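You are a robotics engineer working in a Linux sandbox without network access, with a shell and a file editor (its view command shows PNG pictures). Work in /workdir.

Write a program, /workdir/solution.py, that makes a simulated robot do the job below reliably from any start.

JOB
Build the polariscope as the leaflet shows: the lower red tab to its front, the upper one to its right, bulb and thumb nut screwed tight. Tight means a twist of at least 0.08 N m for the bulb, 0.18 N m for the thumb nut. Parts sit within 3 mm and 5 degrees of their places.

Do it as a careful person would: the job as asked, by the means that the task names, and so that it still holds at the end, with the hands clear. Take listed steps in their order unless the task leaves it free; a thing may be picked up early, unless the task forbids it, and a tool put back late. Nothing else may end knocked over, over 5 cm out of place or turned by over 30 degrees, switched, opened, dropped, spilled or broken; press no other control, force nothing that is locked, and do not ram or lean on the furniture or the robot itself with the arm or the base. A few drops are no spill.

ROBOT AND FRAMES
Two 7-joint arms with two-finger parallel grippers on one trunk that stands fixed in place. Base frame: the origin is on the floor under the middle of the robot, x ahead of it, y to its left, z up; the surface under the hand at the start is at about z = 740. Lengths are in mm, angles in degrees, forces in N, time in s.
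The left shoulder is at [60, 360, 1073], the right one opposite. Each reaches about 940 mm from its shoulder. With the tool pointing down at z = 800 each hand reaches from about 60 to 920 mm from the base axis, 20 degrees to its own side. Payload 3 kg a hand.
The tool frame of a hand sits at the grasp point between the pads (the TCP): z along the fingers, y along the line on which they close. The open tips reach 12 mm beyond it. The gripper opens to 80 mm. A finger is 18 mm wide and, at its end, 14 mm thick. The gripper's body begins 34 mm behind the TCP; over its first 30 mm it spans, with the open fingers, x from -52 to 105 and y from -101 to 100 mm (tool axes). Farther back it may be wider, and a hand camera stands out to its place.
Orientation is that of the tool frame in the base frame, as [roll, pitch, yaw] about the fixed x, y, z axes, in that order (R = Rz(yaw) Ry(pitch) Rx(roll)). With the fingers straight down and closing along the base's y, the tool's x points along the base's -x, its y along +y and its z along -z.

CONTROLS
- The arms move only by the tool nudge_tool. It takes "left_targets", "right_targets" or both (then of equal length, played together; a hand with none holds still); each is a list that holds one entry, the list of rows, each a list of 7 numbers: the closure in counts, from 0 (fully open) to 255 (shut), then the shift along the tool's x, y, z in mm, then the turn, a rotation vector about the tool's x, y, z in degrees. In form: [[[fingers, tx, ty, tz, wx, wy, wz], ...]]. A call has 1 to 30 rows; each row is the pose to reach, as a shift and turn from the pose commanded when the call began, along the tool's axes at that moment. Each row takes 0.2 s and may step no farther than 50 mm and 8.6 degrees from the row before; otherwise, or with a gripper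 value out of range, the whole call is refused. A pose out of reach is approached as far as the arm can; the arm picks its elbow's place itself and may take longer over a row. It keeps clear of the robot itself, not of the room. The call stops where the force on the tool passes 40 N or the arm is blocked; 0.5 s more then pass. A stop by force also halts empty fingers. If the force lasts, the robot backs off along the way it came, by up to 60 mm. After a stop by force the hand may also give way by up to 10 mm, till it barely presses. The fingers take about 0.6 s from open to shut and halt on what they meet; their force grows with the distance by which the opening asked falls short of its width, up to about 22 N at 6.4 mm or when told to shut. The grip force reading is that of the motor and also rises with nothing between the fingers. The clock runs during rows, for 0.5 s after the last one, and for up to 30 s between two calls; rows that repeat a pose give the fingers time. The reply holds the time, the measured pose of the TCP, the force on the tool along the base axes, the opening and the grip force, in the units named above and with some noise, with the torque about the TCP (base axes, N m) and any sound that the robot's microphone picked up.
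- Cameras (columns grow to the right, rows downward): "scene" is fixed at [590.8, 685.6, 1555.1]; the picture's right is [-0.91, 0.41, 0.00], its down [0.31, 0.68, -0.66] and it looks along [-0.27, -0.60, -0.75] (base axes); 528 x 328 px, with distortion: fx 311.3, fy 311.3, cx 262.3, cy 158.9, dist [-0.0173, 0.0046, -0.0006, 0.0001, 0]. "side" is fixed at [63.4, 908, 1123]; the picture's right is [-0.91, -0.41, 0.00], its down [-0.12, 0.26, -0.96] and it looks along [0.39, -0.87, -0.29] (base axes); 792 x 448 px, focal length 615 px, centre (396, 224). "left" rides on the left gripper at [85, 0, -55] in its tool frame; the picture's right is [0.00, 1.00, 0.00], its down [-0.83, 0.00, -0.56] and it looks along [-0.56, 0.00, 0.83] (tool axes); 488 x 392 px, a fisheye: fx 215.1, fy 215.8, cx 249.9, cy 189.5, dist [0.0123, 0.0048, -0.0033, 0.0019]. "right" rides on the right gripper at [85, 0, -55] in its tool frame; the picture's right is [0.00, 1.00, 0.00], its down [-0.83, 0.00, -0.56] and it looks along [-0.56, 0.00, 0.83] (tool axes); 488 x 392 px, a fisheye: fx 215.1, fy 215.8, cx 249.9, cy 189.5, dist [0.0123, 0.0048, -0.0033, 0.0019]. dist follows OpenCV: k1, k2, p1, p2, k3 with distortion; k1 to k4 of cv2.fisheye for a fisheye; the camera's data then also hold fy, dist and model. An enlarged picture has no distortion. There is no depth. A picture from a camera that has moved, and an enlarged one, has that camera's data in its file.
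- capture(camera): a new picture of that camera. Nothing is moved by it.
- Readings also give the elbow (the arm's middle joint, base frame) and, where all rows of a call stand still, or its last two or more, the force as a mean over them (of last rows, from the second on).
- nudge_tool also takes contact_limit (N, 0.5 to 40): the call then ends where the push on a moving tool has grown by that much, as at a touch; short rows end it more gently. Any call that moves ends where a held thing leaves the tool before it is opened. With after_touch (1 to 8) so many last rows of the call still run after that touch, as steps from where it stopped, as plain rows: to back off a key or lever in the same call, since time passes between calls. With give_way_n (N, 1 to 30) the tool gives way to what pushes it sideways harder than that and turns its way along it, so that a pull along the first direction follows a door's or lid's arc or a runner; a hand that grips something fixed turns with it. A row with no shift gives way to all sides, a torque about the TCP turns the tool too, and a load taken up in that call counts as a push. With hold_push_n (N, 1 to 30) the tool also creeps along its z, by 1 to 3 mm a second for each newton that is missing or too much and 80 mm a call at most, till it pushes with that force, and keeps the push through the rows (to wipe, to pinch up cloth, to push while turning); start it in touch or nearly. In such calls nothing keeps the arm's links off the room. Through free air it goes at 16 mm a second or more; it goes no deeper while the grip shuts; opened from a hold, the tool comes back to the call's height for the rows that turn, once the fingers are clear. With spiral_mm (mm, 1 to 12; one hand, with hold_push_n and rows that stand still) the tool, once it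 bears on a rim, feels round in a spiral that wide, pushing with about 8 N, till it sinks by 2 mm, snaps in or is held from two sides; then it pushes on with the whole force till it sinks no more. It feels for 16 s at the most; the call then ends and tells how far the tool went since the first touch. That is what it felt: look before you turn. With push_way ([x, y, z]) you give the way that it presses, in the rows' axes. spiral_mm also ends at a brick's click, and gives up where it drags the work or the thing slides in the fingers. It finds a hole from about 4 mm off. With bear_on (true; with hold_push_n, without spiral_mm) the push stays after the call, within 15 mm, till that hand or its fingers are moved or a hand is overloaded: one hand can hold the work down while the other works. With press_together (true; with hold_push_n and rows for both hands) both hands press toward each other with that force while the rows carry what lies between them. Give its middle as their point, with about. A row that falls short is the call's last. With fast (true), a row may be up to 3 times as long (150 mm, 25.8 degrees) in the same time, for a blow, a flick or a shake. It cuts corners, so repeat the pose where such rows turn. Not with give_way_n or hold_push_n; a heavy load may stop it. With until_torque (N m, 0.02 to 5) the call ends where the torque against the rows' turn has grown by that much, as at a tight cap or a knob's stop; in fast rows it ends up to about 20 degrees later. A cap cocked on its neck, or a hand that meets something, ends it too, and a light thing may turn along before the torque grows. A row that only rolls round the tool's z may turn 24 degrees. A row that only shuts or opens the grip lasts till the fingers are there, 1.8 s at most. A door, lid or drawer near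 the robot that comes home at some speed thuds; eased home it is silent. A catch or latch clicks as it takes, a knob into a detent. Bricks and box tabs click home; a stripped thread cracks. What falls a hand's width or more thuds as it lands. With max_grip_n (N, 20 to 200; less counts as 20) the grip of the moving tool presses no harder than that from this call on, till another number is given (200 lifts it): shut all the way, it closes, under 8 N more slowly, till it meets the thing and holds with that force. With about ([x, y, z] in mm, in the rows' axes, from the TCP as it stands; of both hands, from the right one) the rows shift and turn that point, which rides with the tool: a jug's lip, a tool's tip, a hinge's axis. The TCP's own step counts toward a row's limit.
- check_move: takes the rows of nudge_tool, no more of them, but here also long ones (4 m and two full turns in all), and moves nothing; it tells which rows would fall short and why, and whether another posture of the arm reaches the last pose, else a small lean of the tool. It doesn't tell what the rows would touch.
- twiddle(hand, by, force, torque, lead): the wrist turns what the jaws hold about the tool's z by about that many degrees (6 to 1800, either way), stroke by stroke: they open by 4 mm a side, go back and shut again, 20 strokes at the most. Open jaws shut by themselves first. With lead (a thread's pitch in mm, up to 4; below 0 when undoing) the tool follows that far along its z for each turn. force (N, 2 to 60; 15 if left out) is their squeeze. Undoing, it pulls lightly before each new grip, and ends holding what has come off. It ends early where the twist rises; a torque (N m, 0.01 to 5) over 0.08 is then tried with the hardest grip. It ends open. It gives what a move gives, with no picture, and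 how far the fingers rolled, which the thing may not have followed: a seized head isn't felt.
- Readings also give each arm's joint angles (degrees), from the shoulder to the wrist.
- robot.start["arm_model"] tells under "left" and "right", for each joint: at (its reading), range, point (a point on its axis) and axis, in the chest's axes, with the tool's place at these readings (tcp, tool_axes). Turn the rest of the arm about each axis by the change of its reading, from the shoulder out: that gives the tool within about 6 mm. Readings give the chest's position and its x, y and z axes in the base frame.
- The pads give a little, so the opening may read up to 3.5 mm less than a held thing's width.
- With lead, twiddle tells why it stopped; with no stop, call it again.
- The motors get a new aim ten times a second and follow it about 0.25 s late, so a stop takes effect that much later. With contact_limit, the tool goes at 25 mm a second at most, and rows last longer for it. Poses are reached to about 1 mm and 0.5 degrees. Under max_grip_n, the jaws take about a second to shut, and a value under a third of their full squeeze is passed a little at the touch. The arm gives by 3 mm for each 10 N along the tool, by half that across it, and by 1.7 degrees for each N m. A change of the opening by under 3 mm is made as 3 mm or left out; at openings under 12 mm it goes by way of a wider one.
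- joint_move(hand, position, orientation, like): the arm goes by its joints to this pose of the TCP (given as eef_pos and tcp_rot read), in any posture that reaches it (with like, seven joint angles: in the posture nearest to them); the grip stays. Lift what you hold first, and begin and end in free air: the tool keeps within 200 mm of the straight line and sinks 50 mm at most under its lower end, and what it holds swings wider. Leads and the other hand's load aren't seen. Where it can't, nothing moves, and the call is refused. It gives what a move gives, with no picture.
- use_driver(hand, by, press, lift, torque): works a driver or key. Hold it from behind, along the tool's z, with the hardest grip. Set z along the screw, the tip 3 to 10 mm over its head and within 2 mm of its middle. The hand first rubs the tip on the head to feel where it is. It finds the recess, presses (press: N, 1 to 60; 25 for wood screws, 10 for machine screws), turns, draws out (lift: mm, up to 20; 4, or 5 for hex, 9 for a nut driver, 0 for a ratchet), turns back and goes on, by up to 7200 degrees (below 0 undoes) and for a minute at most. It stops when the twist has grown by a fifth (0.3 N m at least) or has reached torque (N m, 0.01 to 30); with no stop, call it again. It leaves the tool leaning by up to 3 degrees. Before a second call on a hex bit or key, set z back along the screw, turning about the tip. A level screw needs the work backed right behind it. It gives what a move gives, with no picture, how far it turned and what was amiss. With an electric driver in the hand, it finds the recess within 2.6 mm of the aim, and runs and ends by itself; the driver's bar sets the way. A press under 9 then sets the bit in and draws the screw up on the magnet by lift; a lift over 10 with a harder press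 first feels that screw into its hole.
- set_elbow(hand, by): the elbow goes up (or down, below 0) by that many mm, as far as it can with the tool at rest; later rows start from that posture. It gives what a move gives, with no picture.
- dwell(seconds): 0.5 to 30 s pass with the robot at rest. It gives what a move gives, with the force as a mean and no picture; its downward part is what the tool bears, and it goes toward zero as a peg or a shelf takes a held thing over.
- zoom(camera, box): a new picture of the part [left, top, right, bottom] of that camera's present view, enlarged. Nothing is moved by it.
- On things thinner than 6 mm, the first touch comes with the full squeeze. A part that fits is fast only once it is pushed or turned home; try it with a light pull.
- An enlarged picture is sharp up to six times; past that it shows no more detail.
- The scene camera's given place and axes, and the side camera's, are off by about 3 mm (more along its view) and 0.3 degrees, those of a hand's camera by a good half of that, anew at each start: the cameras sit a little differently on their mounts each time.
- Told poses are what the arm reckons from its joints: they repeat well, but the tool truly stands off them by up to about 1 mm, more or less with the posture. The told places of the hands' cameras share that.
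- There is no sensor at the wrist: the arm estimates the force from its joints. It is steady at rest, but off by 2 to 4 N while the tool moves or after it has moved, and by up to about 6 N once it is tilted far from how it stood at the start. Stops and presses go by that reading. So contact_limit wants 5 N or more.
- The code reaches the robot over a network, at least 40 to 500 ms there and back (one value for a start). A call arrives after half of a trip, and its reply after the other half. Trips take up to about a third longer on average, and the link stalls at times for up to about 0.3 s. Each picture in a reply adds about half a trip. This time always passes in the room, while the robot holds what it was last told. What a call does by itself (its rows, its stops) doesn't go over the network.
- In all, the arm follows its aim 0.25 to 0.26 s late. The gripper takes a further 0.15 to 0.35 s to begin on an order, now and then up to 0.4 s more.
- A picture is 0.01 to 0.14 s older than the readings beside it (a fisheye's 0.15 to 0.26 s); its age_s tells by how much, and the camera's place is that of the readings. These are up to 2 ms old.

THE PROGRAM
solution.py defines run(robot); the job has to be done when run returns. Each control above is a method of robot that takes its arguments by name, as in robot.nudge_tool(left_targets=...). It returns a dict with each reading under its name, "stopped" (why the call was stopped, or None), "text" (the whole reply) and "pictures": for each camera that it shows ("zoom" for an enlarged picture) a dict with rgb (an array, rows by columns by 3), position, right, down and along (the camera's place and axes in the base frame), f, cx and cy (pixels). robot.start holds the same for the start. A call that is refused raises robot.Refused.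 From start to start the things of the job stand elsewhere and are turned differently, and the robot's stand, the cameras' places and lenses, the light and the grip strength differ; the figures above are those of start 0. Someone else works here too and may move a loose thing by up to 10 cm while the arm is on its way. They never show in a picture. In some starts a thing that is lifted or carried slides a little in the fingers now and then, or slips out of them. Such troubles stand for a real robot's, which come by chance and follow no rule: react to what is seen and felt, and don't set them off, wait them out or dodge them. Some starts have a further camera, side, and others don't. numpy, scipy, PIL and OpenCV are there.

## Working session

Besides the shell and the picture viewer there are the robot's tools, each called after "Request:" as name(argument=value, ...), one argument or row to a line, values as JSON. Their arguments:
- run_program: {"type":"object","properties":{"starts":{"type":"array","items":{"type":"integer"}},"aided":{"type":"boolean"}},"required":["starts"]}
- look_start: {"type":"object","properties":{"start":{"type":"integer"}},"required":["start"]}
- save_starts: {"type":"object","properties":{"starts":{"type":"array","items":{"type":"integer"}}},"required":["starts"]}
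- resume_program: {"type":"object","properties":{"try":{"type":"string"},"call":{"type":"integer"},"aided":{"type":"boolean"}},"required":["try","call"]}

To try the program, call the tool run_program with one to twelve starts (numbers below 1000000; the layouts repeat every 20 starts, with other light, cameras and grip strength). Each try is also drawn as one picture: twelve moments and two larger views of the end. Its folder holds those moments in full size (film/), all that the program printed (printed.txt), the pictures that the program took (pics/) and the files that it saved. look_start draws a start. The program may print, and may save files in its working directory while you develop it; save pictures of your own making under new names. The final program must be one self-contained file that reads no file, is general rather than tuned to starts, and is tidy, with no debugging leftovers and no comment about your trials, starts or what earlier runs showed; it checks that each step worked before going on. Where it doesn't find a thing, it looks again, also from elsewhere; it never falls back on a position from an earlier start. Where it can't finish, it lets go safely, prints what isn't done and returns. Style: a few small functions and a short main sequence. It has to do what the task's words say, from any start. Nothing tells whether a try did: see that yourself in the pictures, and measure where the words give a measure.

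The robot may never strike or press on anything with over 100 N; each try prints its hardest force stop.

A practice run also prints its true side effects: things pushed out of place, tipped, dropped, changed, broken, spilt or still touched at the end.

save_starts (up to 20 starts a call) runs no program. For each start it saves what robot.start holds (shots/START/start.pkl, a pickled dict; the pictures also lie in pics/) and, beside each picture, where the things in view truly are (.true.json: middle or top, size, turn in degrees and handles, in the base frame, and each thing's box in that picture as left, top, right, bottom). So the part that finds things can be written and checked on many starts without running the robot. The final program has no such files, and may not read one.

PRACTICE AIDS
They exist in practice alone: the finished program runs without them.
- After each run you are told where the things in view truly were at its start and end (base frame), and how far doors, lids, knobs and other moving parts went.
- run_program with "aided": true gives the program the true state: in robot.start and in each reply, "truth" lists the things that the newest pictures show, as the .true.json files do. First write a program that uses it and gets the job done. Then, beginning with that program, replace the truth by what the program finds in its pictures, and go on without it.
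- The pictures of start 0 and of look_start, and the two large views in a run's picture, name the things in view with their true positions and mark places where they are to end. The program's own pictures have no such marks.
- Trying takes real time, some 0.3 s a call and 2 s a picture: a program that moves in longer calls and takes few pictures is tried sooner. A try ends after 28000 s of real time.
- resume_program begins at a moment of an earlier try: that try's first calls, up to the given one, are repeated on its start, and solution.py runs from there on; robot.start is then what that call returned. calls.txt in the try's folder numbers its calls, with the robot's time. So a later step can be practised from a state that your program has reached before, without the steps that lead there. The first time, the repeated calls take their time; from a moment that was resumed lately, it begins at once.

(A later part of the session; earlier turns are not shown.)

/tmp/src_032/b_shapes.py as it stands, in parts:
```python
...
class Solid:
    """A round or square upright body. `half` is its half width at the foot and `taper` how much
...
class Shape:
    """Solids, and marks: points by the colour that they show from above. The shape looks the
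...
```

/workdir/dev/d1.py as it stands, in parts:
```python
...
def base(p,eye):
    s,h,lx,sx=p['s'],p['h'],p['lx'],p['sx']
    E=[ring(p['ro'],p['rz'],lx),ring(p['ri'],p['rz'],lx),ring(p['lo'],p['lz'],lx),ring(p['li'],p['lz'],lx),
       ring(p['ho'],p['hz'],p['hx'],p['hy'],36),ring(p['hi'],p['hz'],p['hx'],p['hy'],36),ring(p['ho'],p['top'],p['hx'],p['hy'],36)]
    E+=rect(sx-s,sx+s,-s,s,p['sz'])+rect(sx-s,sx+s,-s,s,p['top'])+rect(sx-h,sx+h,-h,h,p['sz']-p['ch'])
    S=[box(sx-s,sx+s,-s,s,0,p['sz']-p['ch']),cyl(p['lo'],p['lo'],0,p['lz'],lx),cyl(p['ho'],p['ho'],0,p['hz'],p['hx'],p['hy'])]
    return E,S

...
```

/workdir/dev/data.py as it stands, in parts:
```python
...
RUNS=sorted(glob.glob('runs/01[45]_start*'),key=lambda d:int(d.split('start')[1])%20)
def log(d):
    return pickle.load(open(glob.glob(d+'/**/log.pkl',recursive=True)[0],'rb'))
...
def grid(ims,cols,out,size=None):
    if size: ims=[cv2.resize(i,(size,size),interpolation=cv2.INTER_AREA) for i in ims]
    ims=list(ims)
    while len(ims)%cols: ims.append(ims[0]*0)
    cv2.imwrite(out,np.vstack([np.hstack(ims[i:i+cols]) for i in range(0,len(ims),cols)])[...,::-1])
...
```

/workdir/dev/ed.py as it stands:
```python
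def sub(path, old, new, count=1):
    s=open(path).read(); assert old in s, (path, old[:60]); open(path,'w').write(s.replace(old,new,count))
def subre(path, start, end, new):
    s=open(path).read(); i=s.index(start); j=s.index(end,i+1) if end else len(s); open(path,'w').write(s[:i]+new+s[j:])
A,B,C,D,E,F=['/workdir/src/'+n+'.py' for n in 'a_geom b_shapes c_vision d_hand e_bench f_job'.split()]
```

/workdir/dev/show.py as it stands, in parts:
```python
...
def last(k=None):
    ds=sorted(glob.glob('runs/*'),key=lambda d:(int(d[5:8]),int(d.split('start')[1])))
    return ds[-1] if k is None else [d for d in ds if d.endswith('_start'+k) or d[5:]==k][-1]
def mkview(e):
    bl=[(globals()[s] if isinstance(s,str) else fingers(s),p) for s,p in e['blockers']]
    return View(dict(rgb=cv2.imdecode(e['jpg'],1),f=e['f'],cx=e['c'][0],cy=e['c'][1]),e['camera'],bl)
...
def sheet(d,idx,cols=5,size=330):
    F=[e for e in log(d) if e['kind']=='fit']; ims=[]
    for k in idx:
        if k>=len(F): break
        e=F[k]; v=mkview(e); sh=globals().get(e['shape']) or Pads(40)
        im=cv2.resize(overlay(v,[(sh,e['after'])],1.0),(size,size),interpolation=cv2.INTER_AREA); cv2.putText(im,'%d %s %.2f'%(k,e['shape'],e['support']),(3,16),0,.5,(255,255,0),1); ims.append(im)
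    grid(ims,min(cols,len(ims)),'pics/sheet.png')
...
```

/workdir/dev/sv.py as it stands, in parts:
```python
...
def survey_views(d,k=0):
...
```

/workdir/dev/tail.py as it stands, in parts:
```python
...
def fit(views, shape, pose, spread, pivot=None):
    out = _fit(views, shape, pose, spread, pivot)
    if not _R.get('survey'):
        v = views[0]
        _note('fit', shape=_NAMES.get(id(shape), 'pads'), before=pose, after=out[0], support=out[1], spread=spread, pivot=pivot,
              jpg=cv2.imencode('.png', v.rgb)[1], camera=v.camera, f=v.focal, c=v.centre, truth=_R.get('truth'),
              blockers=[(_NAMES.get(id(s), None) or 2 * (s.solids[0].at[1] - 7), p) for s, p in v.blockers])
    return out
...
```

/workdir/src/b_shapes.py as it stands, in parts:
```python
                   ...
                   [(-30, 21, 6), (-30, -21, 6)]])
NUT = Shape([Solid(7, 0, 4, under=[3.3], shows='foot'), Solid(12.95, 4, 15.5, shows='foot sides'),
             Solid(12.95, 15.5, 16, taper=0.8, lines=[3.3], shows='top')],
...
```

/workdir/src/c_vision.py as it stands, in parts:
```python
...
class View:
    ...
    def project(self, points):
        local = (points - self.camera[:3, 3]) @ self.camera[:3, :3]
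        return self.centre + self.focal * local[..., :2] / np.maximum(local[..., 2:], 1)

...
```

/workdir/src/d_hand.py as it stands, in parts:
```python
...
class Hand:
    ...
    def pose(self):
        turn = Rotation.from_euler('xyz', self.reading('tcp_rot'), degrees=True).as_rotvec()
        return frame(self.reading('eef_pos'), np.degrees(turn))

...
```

View /workdir/runs/033_start42/film.png

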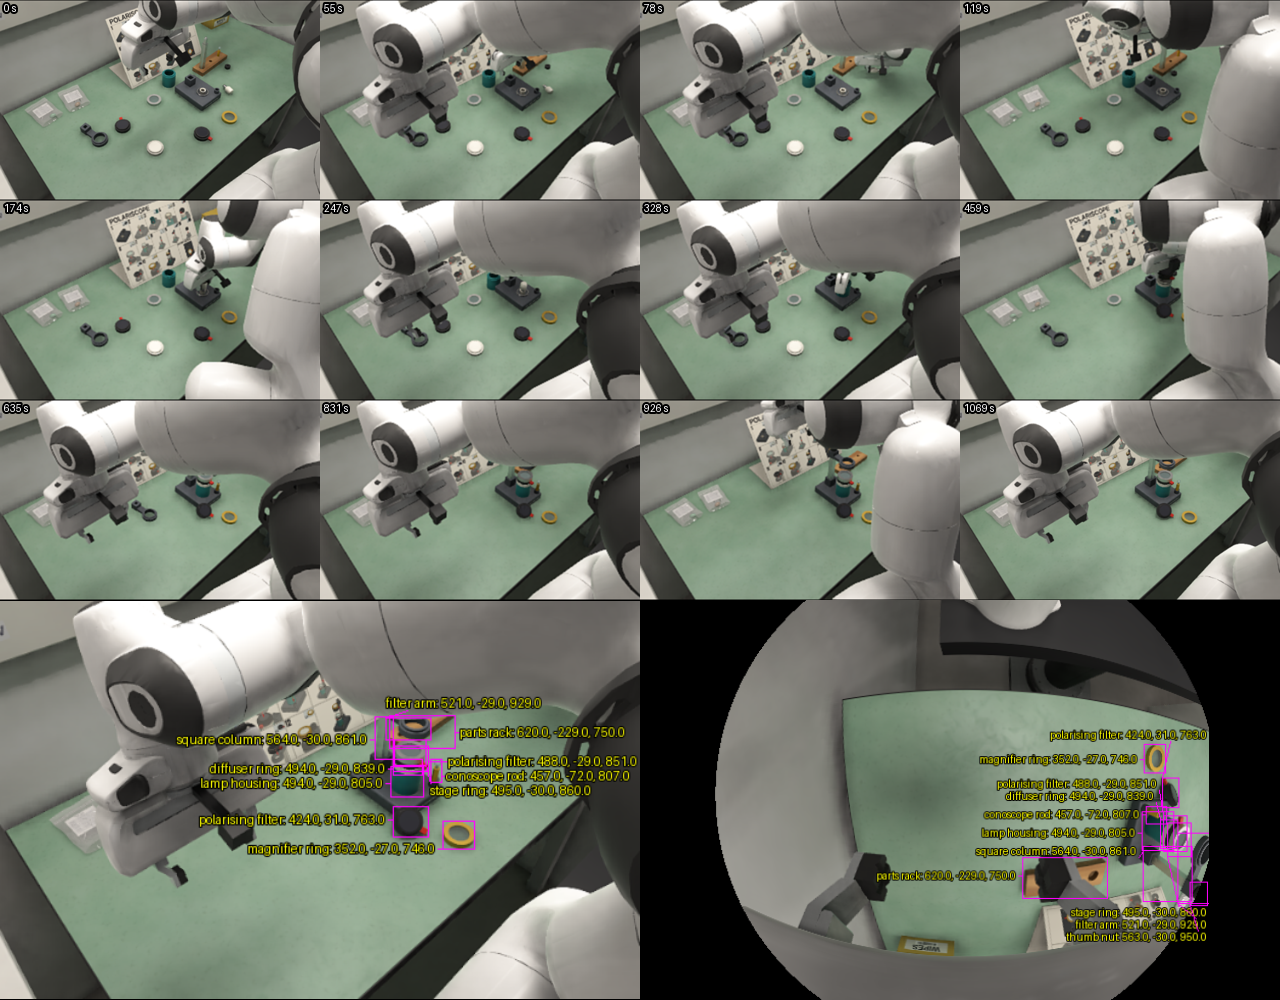

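```bash
cd /workdir && python3 -c "
from PIL import Image
ims=[Image.open('runs/033_start%d/film.png'%s).crop((0,600,1280,1000)) for s in (43,46,47)]
o=Image.new('RGB',(1280,1200))
for i,m in enumerate(ims): o.paste(m,(0,400*i))
o.save('pics/sheet.png')"; python3 dev/show.py t 46 | grep -v "^  f" | tail -30; cat dev/hist.py
```

```text
#79 t226 turn_over lamp housing
#85 t239 pass_over left
#98 t274 put_away right
#123 t329 install diffuser
#140 t363 install lower filter
#157 t396 install stage
   #164 l 18  [576.0, 222.7, 849.2] F [-0.9, 1.1, 0.1] Tz 0.03 o 26.2 stopped in row 5 (left hand): the held thing left the tool; the comman
  TROUBLE it slipped out of the fingers
#174 t434 install stage
#194 t483 install rod
  TROUBLE DROPPED
#212 t529 install rod
#228 t570 install column
#245 t604 install filter arm
#263 t649 install thumb nut
  TROUBLE DROPPED
#282 t698 install thumb nut
  TROUBLE it is not in sight
#292 t722 install thumb nut
#299 t754 set_aside thumb nut
  TROUBLE the thumb nut is not where it was
#312 t782 install thumb nut
  TROUBLE the thumb nut is not where it was
#325 t815 install thumb nut
  TROUBLE the thumb nut is not where it was
#338 t848 install thumb nut
#345 t887 set_aside thumb nut
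  TROUBLE the thumb nut is not where it was
#358 t914 install thumb nut
  TROUBLE the thumb nut is not where it was
from show import *
d=last(sys.argv[1]); L=log(d); name=sys.argv[2]; seen=set()
for e in L:
    if e['kind']=='fit':
        for t in e['truth'] or []:
            if name in t['name']:
                k=(tuple(t['centre']),t.get('yaw'),t.get('tilt'))
                if k not in seen: print('#%d'%e['n'],e['shape'],*k); seen.add(k)
```

View /workdir/pics/sheet.png

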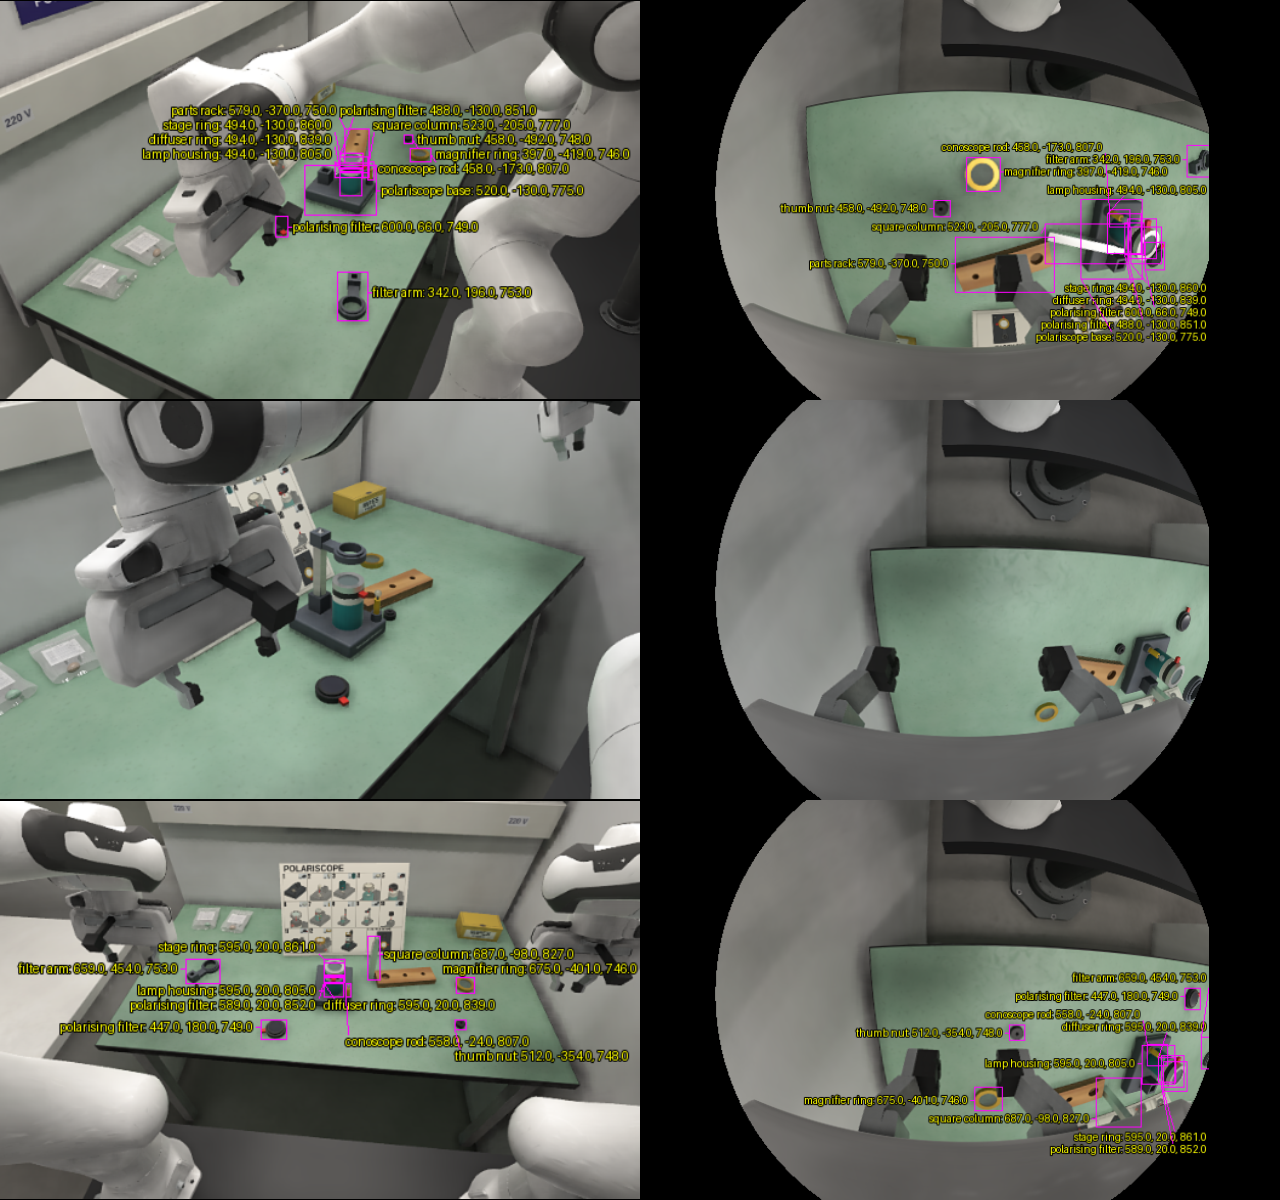

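```bash
cd /workdir && cat dev/svall.py; cat dev/data.py; sed -n 1,40p dev/plan.py; ls runs/033_start46/pics | tail -40 | tr '\n' ' '; python3 dev/show.py t 46 262 400
```

```text
"""offline survey on logged pictures, with the present code; compares with the true layout"""
from sv import *
def test(d):
    i=int(d.split('start')[1])%20
    V=survey_views(d,0); b,parts=mk(RUNS[i]); true={t.name:t.pose for t in b.things}
    for t in b.things: t.pose=None
    b.overview=lambda:V
    rec={}; G=Bench.guesses
    def gs(views,shape,spots,found):
        o=G(b,views,shape,spots,found); rec.setdefault(shape,[]).append(o); return o
    b.guesses=gs
    t0=time.time(); b.survey(); out=[]
    for t in b.things:
        T=[q for n,q in true.items() if (n==t.name or 'filter' in n and 'filter' in t.name and 'arm' not in n+t.name)]
        o=rec[t.shape][0 if t.name!='upper filter' else 1]
        mid=lambda p:apply(p,t.shape.skin.mean(0))
        ok=lambda p:min(np.linalg.norm((mid(p)-mid(q))[:2]) for q in T)<12 and abs(p[2,2]-T[0][2,2])<.5
        good=max([r for p,r in o if ok(p)],default=0); bad=max([r for p,r in o if not ok(p)],default=0)
        if t.pose is None or not ok(t.pose) or good-bad<.25: out.append('%s%s %.2f/%.2f'%('!!' if t.pose is None or not ok(t.pose) else '',t.name,good,bad))
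    print(d[5:],'%.0fs'%(time.time()-t0),' | '.join(out),flush=True)
if __name__=='__main__':
    for pat in sys.argv[1:]:
        for d in sorted(glob.glob('runs/'+pat)):
            try: test(d)
            except Exception as e: print(d,'ERR',repr(e)[:80])
import pickle,glob,numpy as np,cv2
from layouts import truth as shot_truth
RUNS=sorted(glob.glob('runs/01[45]_start*'),key=lambda d:int(d.split('start')[1])%20)
def log(d):
    return pickle.load(open(glob.glob(d+'/**/log.pkl',recursive=True)[0],'rb'))
def things(d):
    out={(x['name'],tuple(x['centre'])):x for x in shot_truth(int(d.split('start')[1]))}
    for e in log(d):
        for x in e['truth'] or []: out[(x['name'],tuple(x['centre']))]=x
    return list(out.values())
def grid(ims,cols,out,size=None):
    if size: ims=[cv2.resize(i,(size,size),interpolation=cv2.INTER_AREA) for i in ims]
    ims=list(ims)
    while len(ims)%cols: ims.append(ims[0]*0)
    cv2.imwrite(out,np.vstack([np.hstack(ims[i:i+cols]) for i in range(0,len(ims),cols)])[...,::-1])
if __name__=='__main__':
    S=[[e for e in log(d) if e['tag']=='survey'] for d in RUNS]
    grid([s[2]['pic']['rgb'][::-1,::-1] for s in S],5,'pics/sv.png',380)
    grid([e['pic']['rgb'][::-1,::-1] for d in RUNS[:8] for e in log(d) if e['tag']=='fingers'],4,'pics/fg.png',400)
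    for s in S: print([np.median(e['pic']['rgb'][:250].reshape(-1,3),0).astype(int).tolist() for e in s])
import sys; sys.path.insert(0,'dev')
from vis import *
for f in sorted(glob.glob('src/[f-h]_*.py')): exec(compile(open(f).read(),f,'exec'))
class FH:
    def __init__(s,side): s.side=side; s.part=None
def mk(d):
    b=Bench.__new__(Bench); b.hands=[FH('left'),FH('right')]
    b.base,b.leaflet,b.rack=Thing('base',BASE),Thing('leaflet',LEAFLET),Thing('rack',RACK)
    parts=leaflet_steps(b.base); b.things=[b.base,b.leaflet,b.rack]+parts
    for t in things(d):
        k,p=true_pose(t)
        if k is None: continue
        sh=LEAFLET if k=='leaflet' else SH[k]
        for th in b.things:
            if th.shape is sh and th.pose is None: th.pose=p; break
    est=pickle.load(open('/workdir/dev/est_%d.pkl'%(int(d.split('start')[1])%20),'rb'))
    for th,e in zip(b.things,est):
        if th.pose is None or th.shape is BULB: th.pose=e
    return b,parts
tl=lambda T:np.degrees(np.arcsin(T[2,0]))
if __name__=='__main__':
  for i in map(int,sys.argv[1:]) if sys.argv[1:] else range(20):
    b,parts=mk(RUNS[i]); out=[]; t0=time.time()
    for p in parts:
        room=Room(b.others(p))
        if p.pose[2,2]<.7:
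            t1=time.time(); sh=rack_shift(b,p); ld=[b.rack]+b.in_rack(); r2=Room(b.others(p,*ld)+[Thing('',t.shape,frame(sh)@t.pose) for t in ld]); c=choose(r2,b.hands,ANYHOW[p.shape],p.pose); out.append('lying any %.1f c%d shift %s %.0fs'%(c[0],r2.clearance(apply(p.pose@c[2].pose,hand_cloud(c[2].gap))) if c[2] else 0,sh.round(),time.time()-t1))
        else:
            places=[p.place(b.base,t) for t in range(0,360,p.shape.period or 15)]
            c,h,g,k=choose(room,b.hands,p.grips,p.pose,places)
            if c>3.5 or p.shape is ROD: out.append('%s %.1f'%(p.name,c)+(' %s z%d t%d c%d>%d'%(h.side[0],g.pose[2,3],round(tl(g.pose)),room.clearance(apply(p.pose@g.pose,hand_cloud(g.gap))),room.clearance(apply(places[k]@g.pose,hand_cloud(g.gap)))) if c<np.inf else ''))
        if p.thread: out.append('sweep %s'%[max(free_roll(room,h,p.place(b.base)@g.pose,g.gap) for g in p.grips if tilt_of(g.pose)<1) for h in b.hands])
        p.pose=raised(p.place(b.base),-p.thread[0] if p.thread else 0)
    print(i,'%.0fs'%(time.time()-t0),' | '.join(out),flush=True)
355_zoom.json 355_zoom.png 358_zoom.json 358_zoom.png 361_zoom.json 361_zoom.png 364_zoom.json 364_zoom.png 366_zoom.json 366_zoom.png 369_zoom.json 369_zoom.png 371_zoom.json 371_zoom.png 375_zoom.json 375_zoom.png 378_zoom.json 378_zoom.png 380_zoom.json 380_zoom.png 383_zoom.json 383_zoom.png 385_zoom.json 385_zoom.png 388_zoom.json 388_zoom.png 396_zoom.json 396_zoom.png 399_zoom.json 399_zoom.png 401_zoom.json 401_zoom.png 404_zoom.json 404_zoom.png 406_zoom.json 406_zoom.png 409_zoom.json 409_zoom.png 411_zoom.json 411_zoom.png runs/033_start46
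  f98 #263 ARM s0.78 d[-1.7  0.1  0.1] r[ 0.3 -1.3  0.5] err[-0.2 -0.3  2.1]
#263 t649 install thumb nut
  f99 #266 NUT s0.63 d[-0.1  2.   0.2] r[-0.  0. -0.] err[-0.8  0.3  0.2]
  TROUBLE DROPPED
#282 t698 install thumb nut
  TROUBLE it is not in sight
#292 t722 install thumb nut
  f101 #294 RACK s0.89 d[ 1.   1.  -0.4] r[-0.   0.  -0.2] err[ 0.1 -0.4 -0.4]
#299 t754 set_aside thumb nut
  f102 #302 NUT s0.01 d[0.  6.9 0.3] r[-0.  0. -0.] err[ 46.9  54.3 -20.7]
  TROUBLE the thumb nut is not where it was
#312 t782 install thumb nut
  f104 #315 NUT s0.00 d[0. 0. 0.] r[-0.  0. -0.] err[ 33.1 279.8 -21. ]
  f105 #315 NUT s0.00 d[0. 0. 0.] r[-0. -0.  0.] err[ 33.1 279.8  -5. ]
  TROUBLE the thumb nut is not where it was
#325 t815 install thumb nut
  f106 #328 NUT s0.00 d[0. 0. 0.] r[-0.  0. -0.] err[ 33.1 279.8 -21. ]
  f107 #328 NUT s0.00 d[0. 0. 0.] r[-0. -0.  0.] err[ 33.1 279.8  -5. ]
  TROUBLE the thumb nut is not where it was
#338 t848 install thumb nut
  f108 #340 RACK s0.90 d[ 0.4  0.9 -0.5] r[-0.   0.  -0.1] err[-0.2 -0.6 -0.5]
#345 t887 set_aside thumb nut
  f110 #348 NUT s0.03 d[-5.6 -1.2 -0. ] r[-0. -0. -0.] err[22.4 12.3 16. ]
  TROUBLE the thumb nut is not where it was
#358 t914 install thumb nut
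  f111 #360 NUT s0.47 d[ 0.3  0.8 -0. ] r[-0.  0.  0.] err[-0.7 -0.1 -0. ]
  TROUBLE the thumb nut is not where it was
  f113 #362 RACK s0.93 d[ 0.9  2.5 -0.8] r[ 0.   0.  -0.3] err[-0.   0.6 -0.8]
```

```bash
cd /workdir && cat dev/sv.py | head -30; python3 dev/hist.py 46 nut; python3 dev/show.py s 46 99 102 104 110 111 113
```

```text
from show import *
import json
def survey_views(d,k=0):
    L=log(d); n=[e['n'] for e in L if e['kind']=='survey'][k]
    Z=[e for e in L if e['kind']=='call' and e['name']=='zoom' and e['n']<=n][-4:]
    cal=[e for e in L if e['kind']=='fit' and e['shape']=='pads']; views=[]
    for e in Z:
        side=e['args']['camera']; c=cal[side=='right']; mount=between(c['after'],c['camera'])
        r=[x for x in L if x['kind']=='call' and x['n']<e['n'] and side+'_eef_pos' in x['reply']][-1]['reply']; pose=frame(r[side+'_eef_pos'],np.degrees(Rotation.from_euler('xyz',r[side+'_tcp_rot'],degrees=True).as_rotvec()))
        f=sorted(glob.glob(d+'/pics/*_zoom.json'))[[x['n'] for x in L if x['kind']=='call' and x['name']=='zoom'].index(e['n'])]
        j=json.load(open(f)); j['rgb']=cv2.imread(f[:-4]+'png')[...,::-1].copy(); v=View(j,pose@mount); v.colours=colour_maps(v.rgb); views.append(v)
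    return views
if __name__=='__main__':
    d=last(sys.argv[1]); V=survey_views(d,int(sys.argv[2])); spots=table_top(V)[1]
    for name in sys.argv[3:]:
        sh=eval(name); print(name,[(p[:2,3].round().tolist(),round(float(r),2)) for p,r in sightings(V,sh,spots)])
    print({k:None if p is None else p[:2,3].round().tolist() for k,p in [e for e in log(d) if e['kind']=='survey'][int(sys.argv[2])]['poses'].items()})
    grid([v.rgb[::-1,::-1] for v in V],4,'pics/sheet.png')
#3 pads (483.0, -360.0, 748.0) 137.0 0
#294 RACK (629.0, -77.0, 769.0) 159.0 0
#302 NUT (587.0, -119.0, 769.0) 158.0 0
#348 NUT (561.0, -117.0, 748.0) -180.0 180
```

View /workdir/pics/sheet.png

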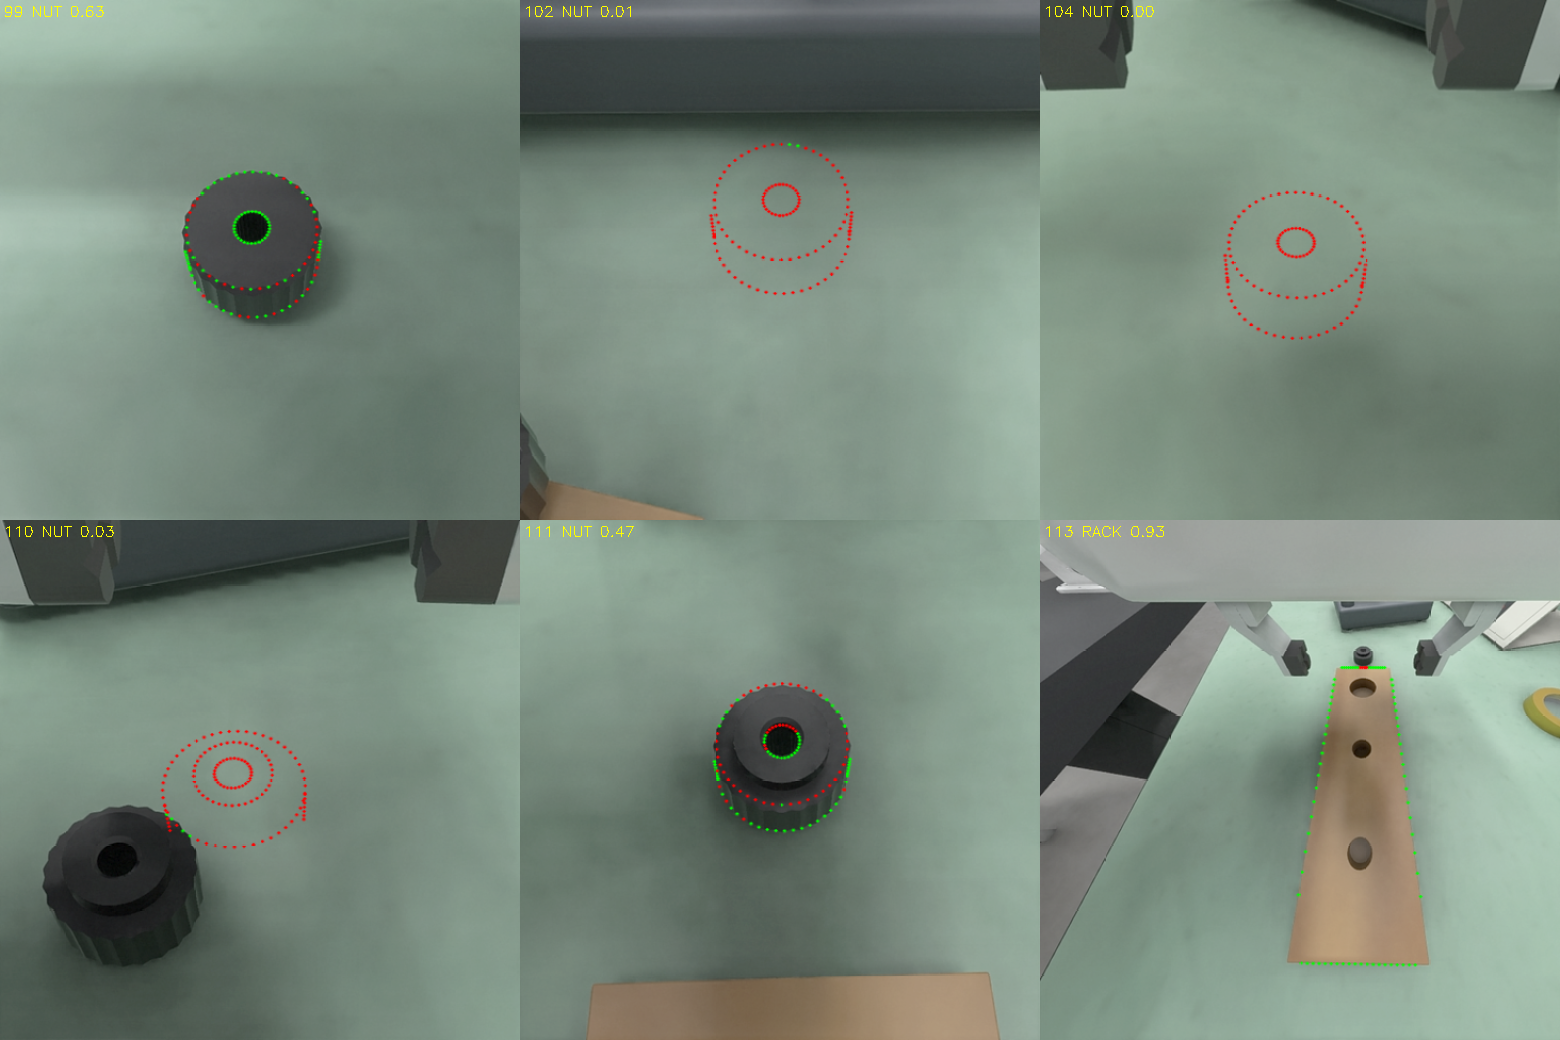

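```bash
cd /workdir && python3 dev/hist.py 42 polarising | tail -4; python3 dev/hist.py 43 column; python3 dev/show.py t 42 280 330 | head -20; python3 - <<'EOF'
import sys; sys.path.insert(0,'dev')
from show import *
for s in (42,43,46,47):
    L=log('runs/033_start%d'%s); print(s,[e['n'] for e in L if e['kind']=='survey'])
# nut model
d='runs/033_start46'; F=[e for e in log(d) if e['kind']=='fit']
e=F[111]; v=mkview(e)
for r in (8.5,9,9.5):
  for h in (3.3,4,4.3):
    for z in (3,4):
        sh=Shape([Solid(r, 0, z, under=[h], shows='foot'), Solid(12.95, z, 15.5, shows='foot sides'),Solid(12.95, 15.5, 16, taper=0.8, lines=[3.3], shows='top')])
        print(r,h,z,'%.2f'%fit([v],sh,e['before']@sh.flip,(3,3,.7,.2,.2,0))[1],end=' | ')
  print()
for d in sorted(glob.glob('runs/03[13]*')):
    print(d[9:],[round(float(e['support']),2) for e in log(d) if e['kind']=='fit' and e['shape']=='NUT' and e['support']>=max(x['support'] for x in log(d) if x['kind']=='fit' and x['n']==e['n'])] if 0 else '',end='')
EOF
```

```text
#163 FILTER (424.0, 31.0, 763.0) -78.0 42
#170 DIFFUSER (430.0, -13.0, 884.0) -91.0 0
#178 FILTER (488.0, -29.0, 851.0) -90.0 1
#196 STAGE (488.0, -29.0, 851.0) -90.0 0
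#3 pads (560.0, -305.0, 833.0) -74.0 0
#308 COLUMN (523.0, -205.0, 777.0) 173.0 71
runs/033_start42
  f101 #280 NUT s0.82 d[ 0.6  0.3 -0.5] r[-0.1  0.5 -0.1] err[-0.4  0.2 -1.2]
#285 t720 screw thumb nut
   #306 r 24 {'until_torque': 0.21} [562.6, -28.9, 956.0] F [-0.2, 0.3, 0.6] Tz 0.07 o 25.1 stopped in row 4 (right hand): the torque grew by the amount asked; th
   #310 r 24 {'until_torque': 0.21} [562.9, -30.2, 955.7] F [0.1, 1.2, 0.9] Tz 0.02 o 25.1 stopped in row 22 (right hand): the torque grew by the amount asked; t
   #314 r 24 {'until_torque': 0.21} [563.0, -29.5, 956.2] F [0.2, 0.7, 0.7] Tz 0.03 o 24.5 stopped in row 3 (right hand): the torque grew by the amount asked; th
   #318 r 24 {'until_torque': 0.21} [562.9, -29.3, 956.3] F [-1.4, 0.1, 0.9] Tz 0.08 o 24.5 stopped in row 3 (right hand): the torque grew by the amount asked; th
  f107 #321 NUT s0.66 d[ 0.6 -0.5  0. ] r[ 0.4 -1.3  0. ] err[ 0.5  0.2 -0.7]
#321 t830 install upper filter
#321 t830 set_aside upper filter
  f109 #324 FILTER s0.19 d[-1.5 -3.1 -0.2] r[ 0.  -0.   7.8] err[ 0.6  0.2 30.3]
  TROUBLE the upper filter is not where it was
42 [15, 103, 160, 252, 334, 346, 360, 372, 384, 397]
43 [15, 35, 61, 188, 245, 306, 318, 330, 342, 355, 367]
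46 [15, 76, 174, 212, 282, 292, 312, 325, 338, 358]
47 [15, 73, 107, 198, 210, 222, 234, 246, 258]
8.5 3.3 3 0.57 | 8.5 3.3 4 0.48 | 8.5 4 3 0.49 | 8.5 4 4 0.53 | 8.5 4.3 3 0.50 | 8.5 4.3 4 0.45 | 
9 3.3 3 0.54 | 9 3.3 4 0.59 | 9 4 3 0.53 | 9 4 4 0.69 | 9 4.3 3 0.50 | 9 4.3 4 0.62 | 
9.5 3.3 3 0.53 | 9.5 3.3 4 0.45 | 9.5 4 3 0.45 | 9.5 4 4 0.53 | 9.5 4.3 3 0.46 | 9.5 4.3 4 0.46 | 
start1 start20 start22 start26 start27 start30 start37 start39 start42 start43 start46 start47 start48 start51 
```

```bash
cd /workdir && python3 - <<'EOF'
import sys; sys.path.insert(0,'dev')
from ed import *
sub(B,"Solid(7, 0, 4, under=[3.3], shows='foot'), Solid(12.95","Solid(9, 0, 4, under=[4], shows='foot'), Solid(12.95")
EOF
cat dev/vis.py | head -40; cat > dev/prop.py <<'EOF'
from sv import *
def bench_at(d,k):
    V=survey_views(d,k); b,parts=mk(RUNS[int(d.split('start')[1])%20]); L=log(d)
    S=[e for e in L if e['kind']=='survey'][k]
    for t in b.things: t.pose=S['poses'][t.name]
    cur=[e for e in L if e['kind']=='enter' and e['name']=='install' and e['n']>=S['n']][0]['what'][0]
    for p in parts:
        if p.name==cur: break
        p.fixed=p.parent.fixed=True
    b.leaflet.fixed=True; b.overview=lambda:V
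    tr={}
    for e in L:
        if e['kind']=='fit' and e['n']<=S['n']+8:
            for t in e['truth'] or []: tr[t['name']]=t
    return b,V,next(p for p in parts if p.name==cur),tr
if __name__=='__main__':
    ims=[]
    for a in sys.argv[1:]:
        s,k=a.split(':'); d=last(s); b,V,p,tr=bench_at(d,int(k))
        for v in V:
            c=v.project(b.base.pose[None,:3,3]+[0,-40,30])[0]; im=cv2.getRectSubPix(v.rgb,(380,380),tuple(map(float,c))); ims.append(im[::-1,::-1])
    grid(ims,4,'pics/sheet.png')
EOF
python3 dev/prop.py 42:4 43:5 46:4 47:3
```

```text
import sys; sys.path[:0]=['dev','src']
from data import *
import glob,time
for f in sorted(glob.glob('src/[a-e]_*.py')): exec(compile(open(f).read(),f,'exec'))
np.set_printoptions(precision=2,suppress=True,linewidth=170)
def campose(p):
    C=np.eye(4); C[:3]=np.array([p['right'],p['down'],p['along'],p['position']]).T
    u,_,v=np.linalg.svd(C[:3,:3]); C[:3,:3]=u@v; return C
def overlay(view,items,scale=1.5,gamma=.7):
    im=cv2.resize((255*(view.rgb/255)**gamma).astype(np.uint8),None,fx=scale,fy=scale,interpolation=cv2.INTER_CUBIC)
    for shape,pose in items:
        P,n=view.visible_edges(shape,pose)
        if not len(P): continue
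        uv=view.project(apply(pose,P)); o,g=view.nearest_edges(uv,n,2)
        for u,a,b in zip(uv,o,g): cv2.circle(im,tuple(int(x*16) for x in (u+.5)*scale-.5),14,(0,255,0) if abs(a)<1 and b>3 else (255,0,0),-1,cv2.LINE_AA,4)
    return im[::-1,::-1].copy()
def true_pose(t):
    n=t['name']; c=np.array(t['centre']); y=t['yaw']; foot=t['foot_top_z'][0]
    d=lambda a:np.array([np.cos(np.radians(a)),np.sin(np.radians(a)),0])
    at=np.array([c[0],c[1],foot])
    if n=='polariscope base': return 'base',upright(at,y+90)
    if n=='parts rack': return 'rack',upright(at,y+90)
    if n=='leaflet': return 'leaflet',upright(at,y+90)
    if n=='polarising filter': return 'filter',upright(at-6.5*d(y-90),y-90)
    if n=='filter arm': return 'arm',upright(at+42.5*d(y+90),y+90)
    if n=='bulb' and t['tilt']>45: return 'lying',upright(c-26*d(y+90),y+90)@frame(turn=(0,90,0))
    k={'lamp housing':'housing','diffuser ring':'diffuser','stage ring':'stage','magnifier ring':'magnifier','thumb nut':'nut','bulb':'bulb','conoscope rod':'rod','square column':'column'}.get(n)
    return k,upright(at,y)
SH=dict(base=BASE,rack=RACK,filter=FILTER,arm=ARM,lying=BULB,bulb=BULB,housing=HOUSING,diffuser=DIFFUSER,stage=STAGE,magnifier=MAGNIFIER,nut=NUT,rod=ROD,column=COLUMN)
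```

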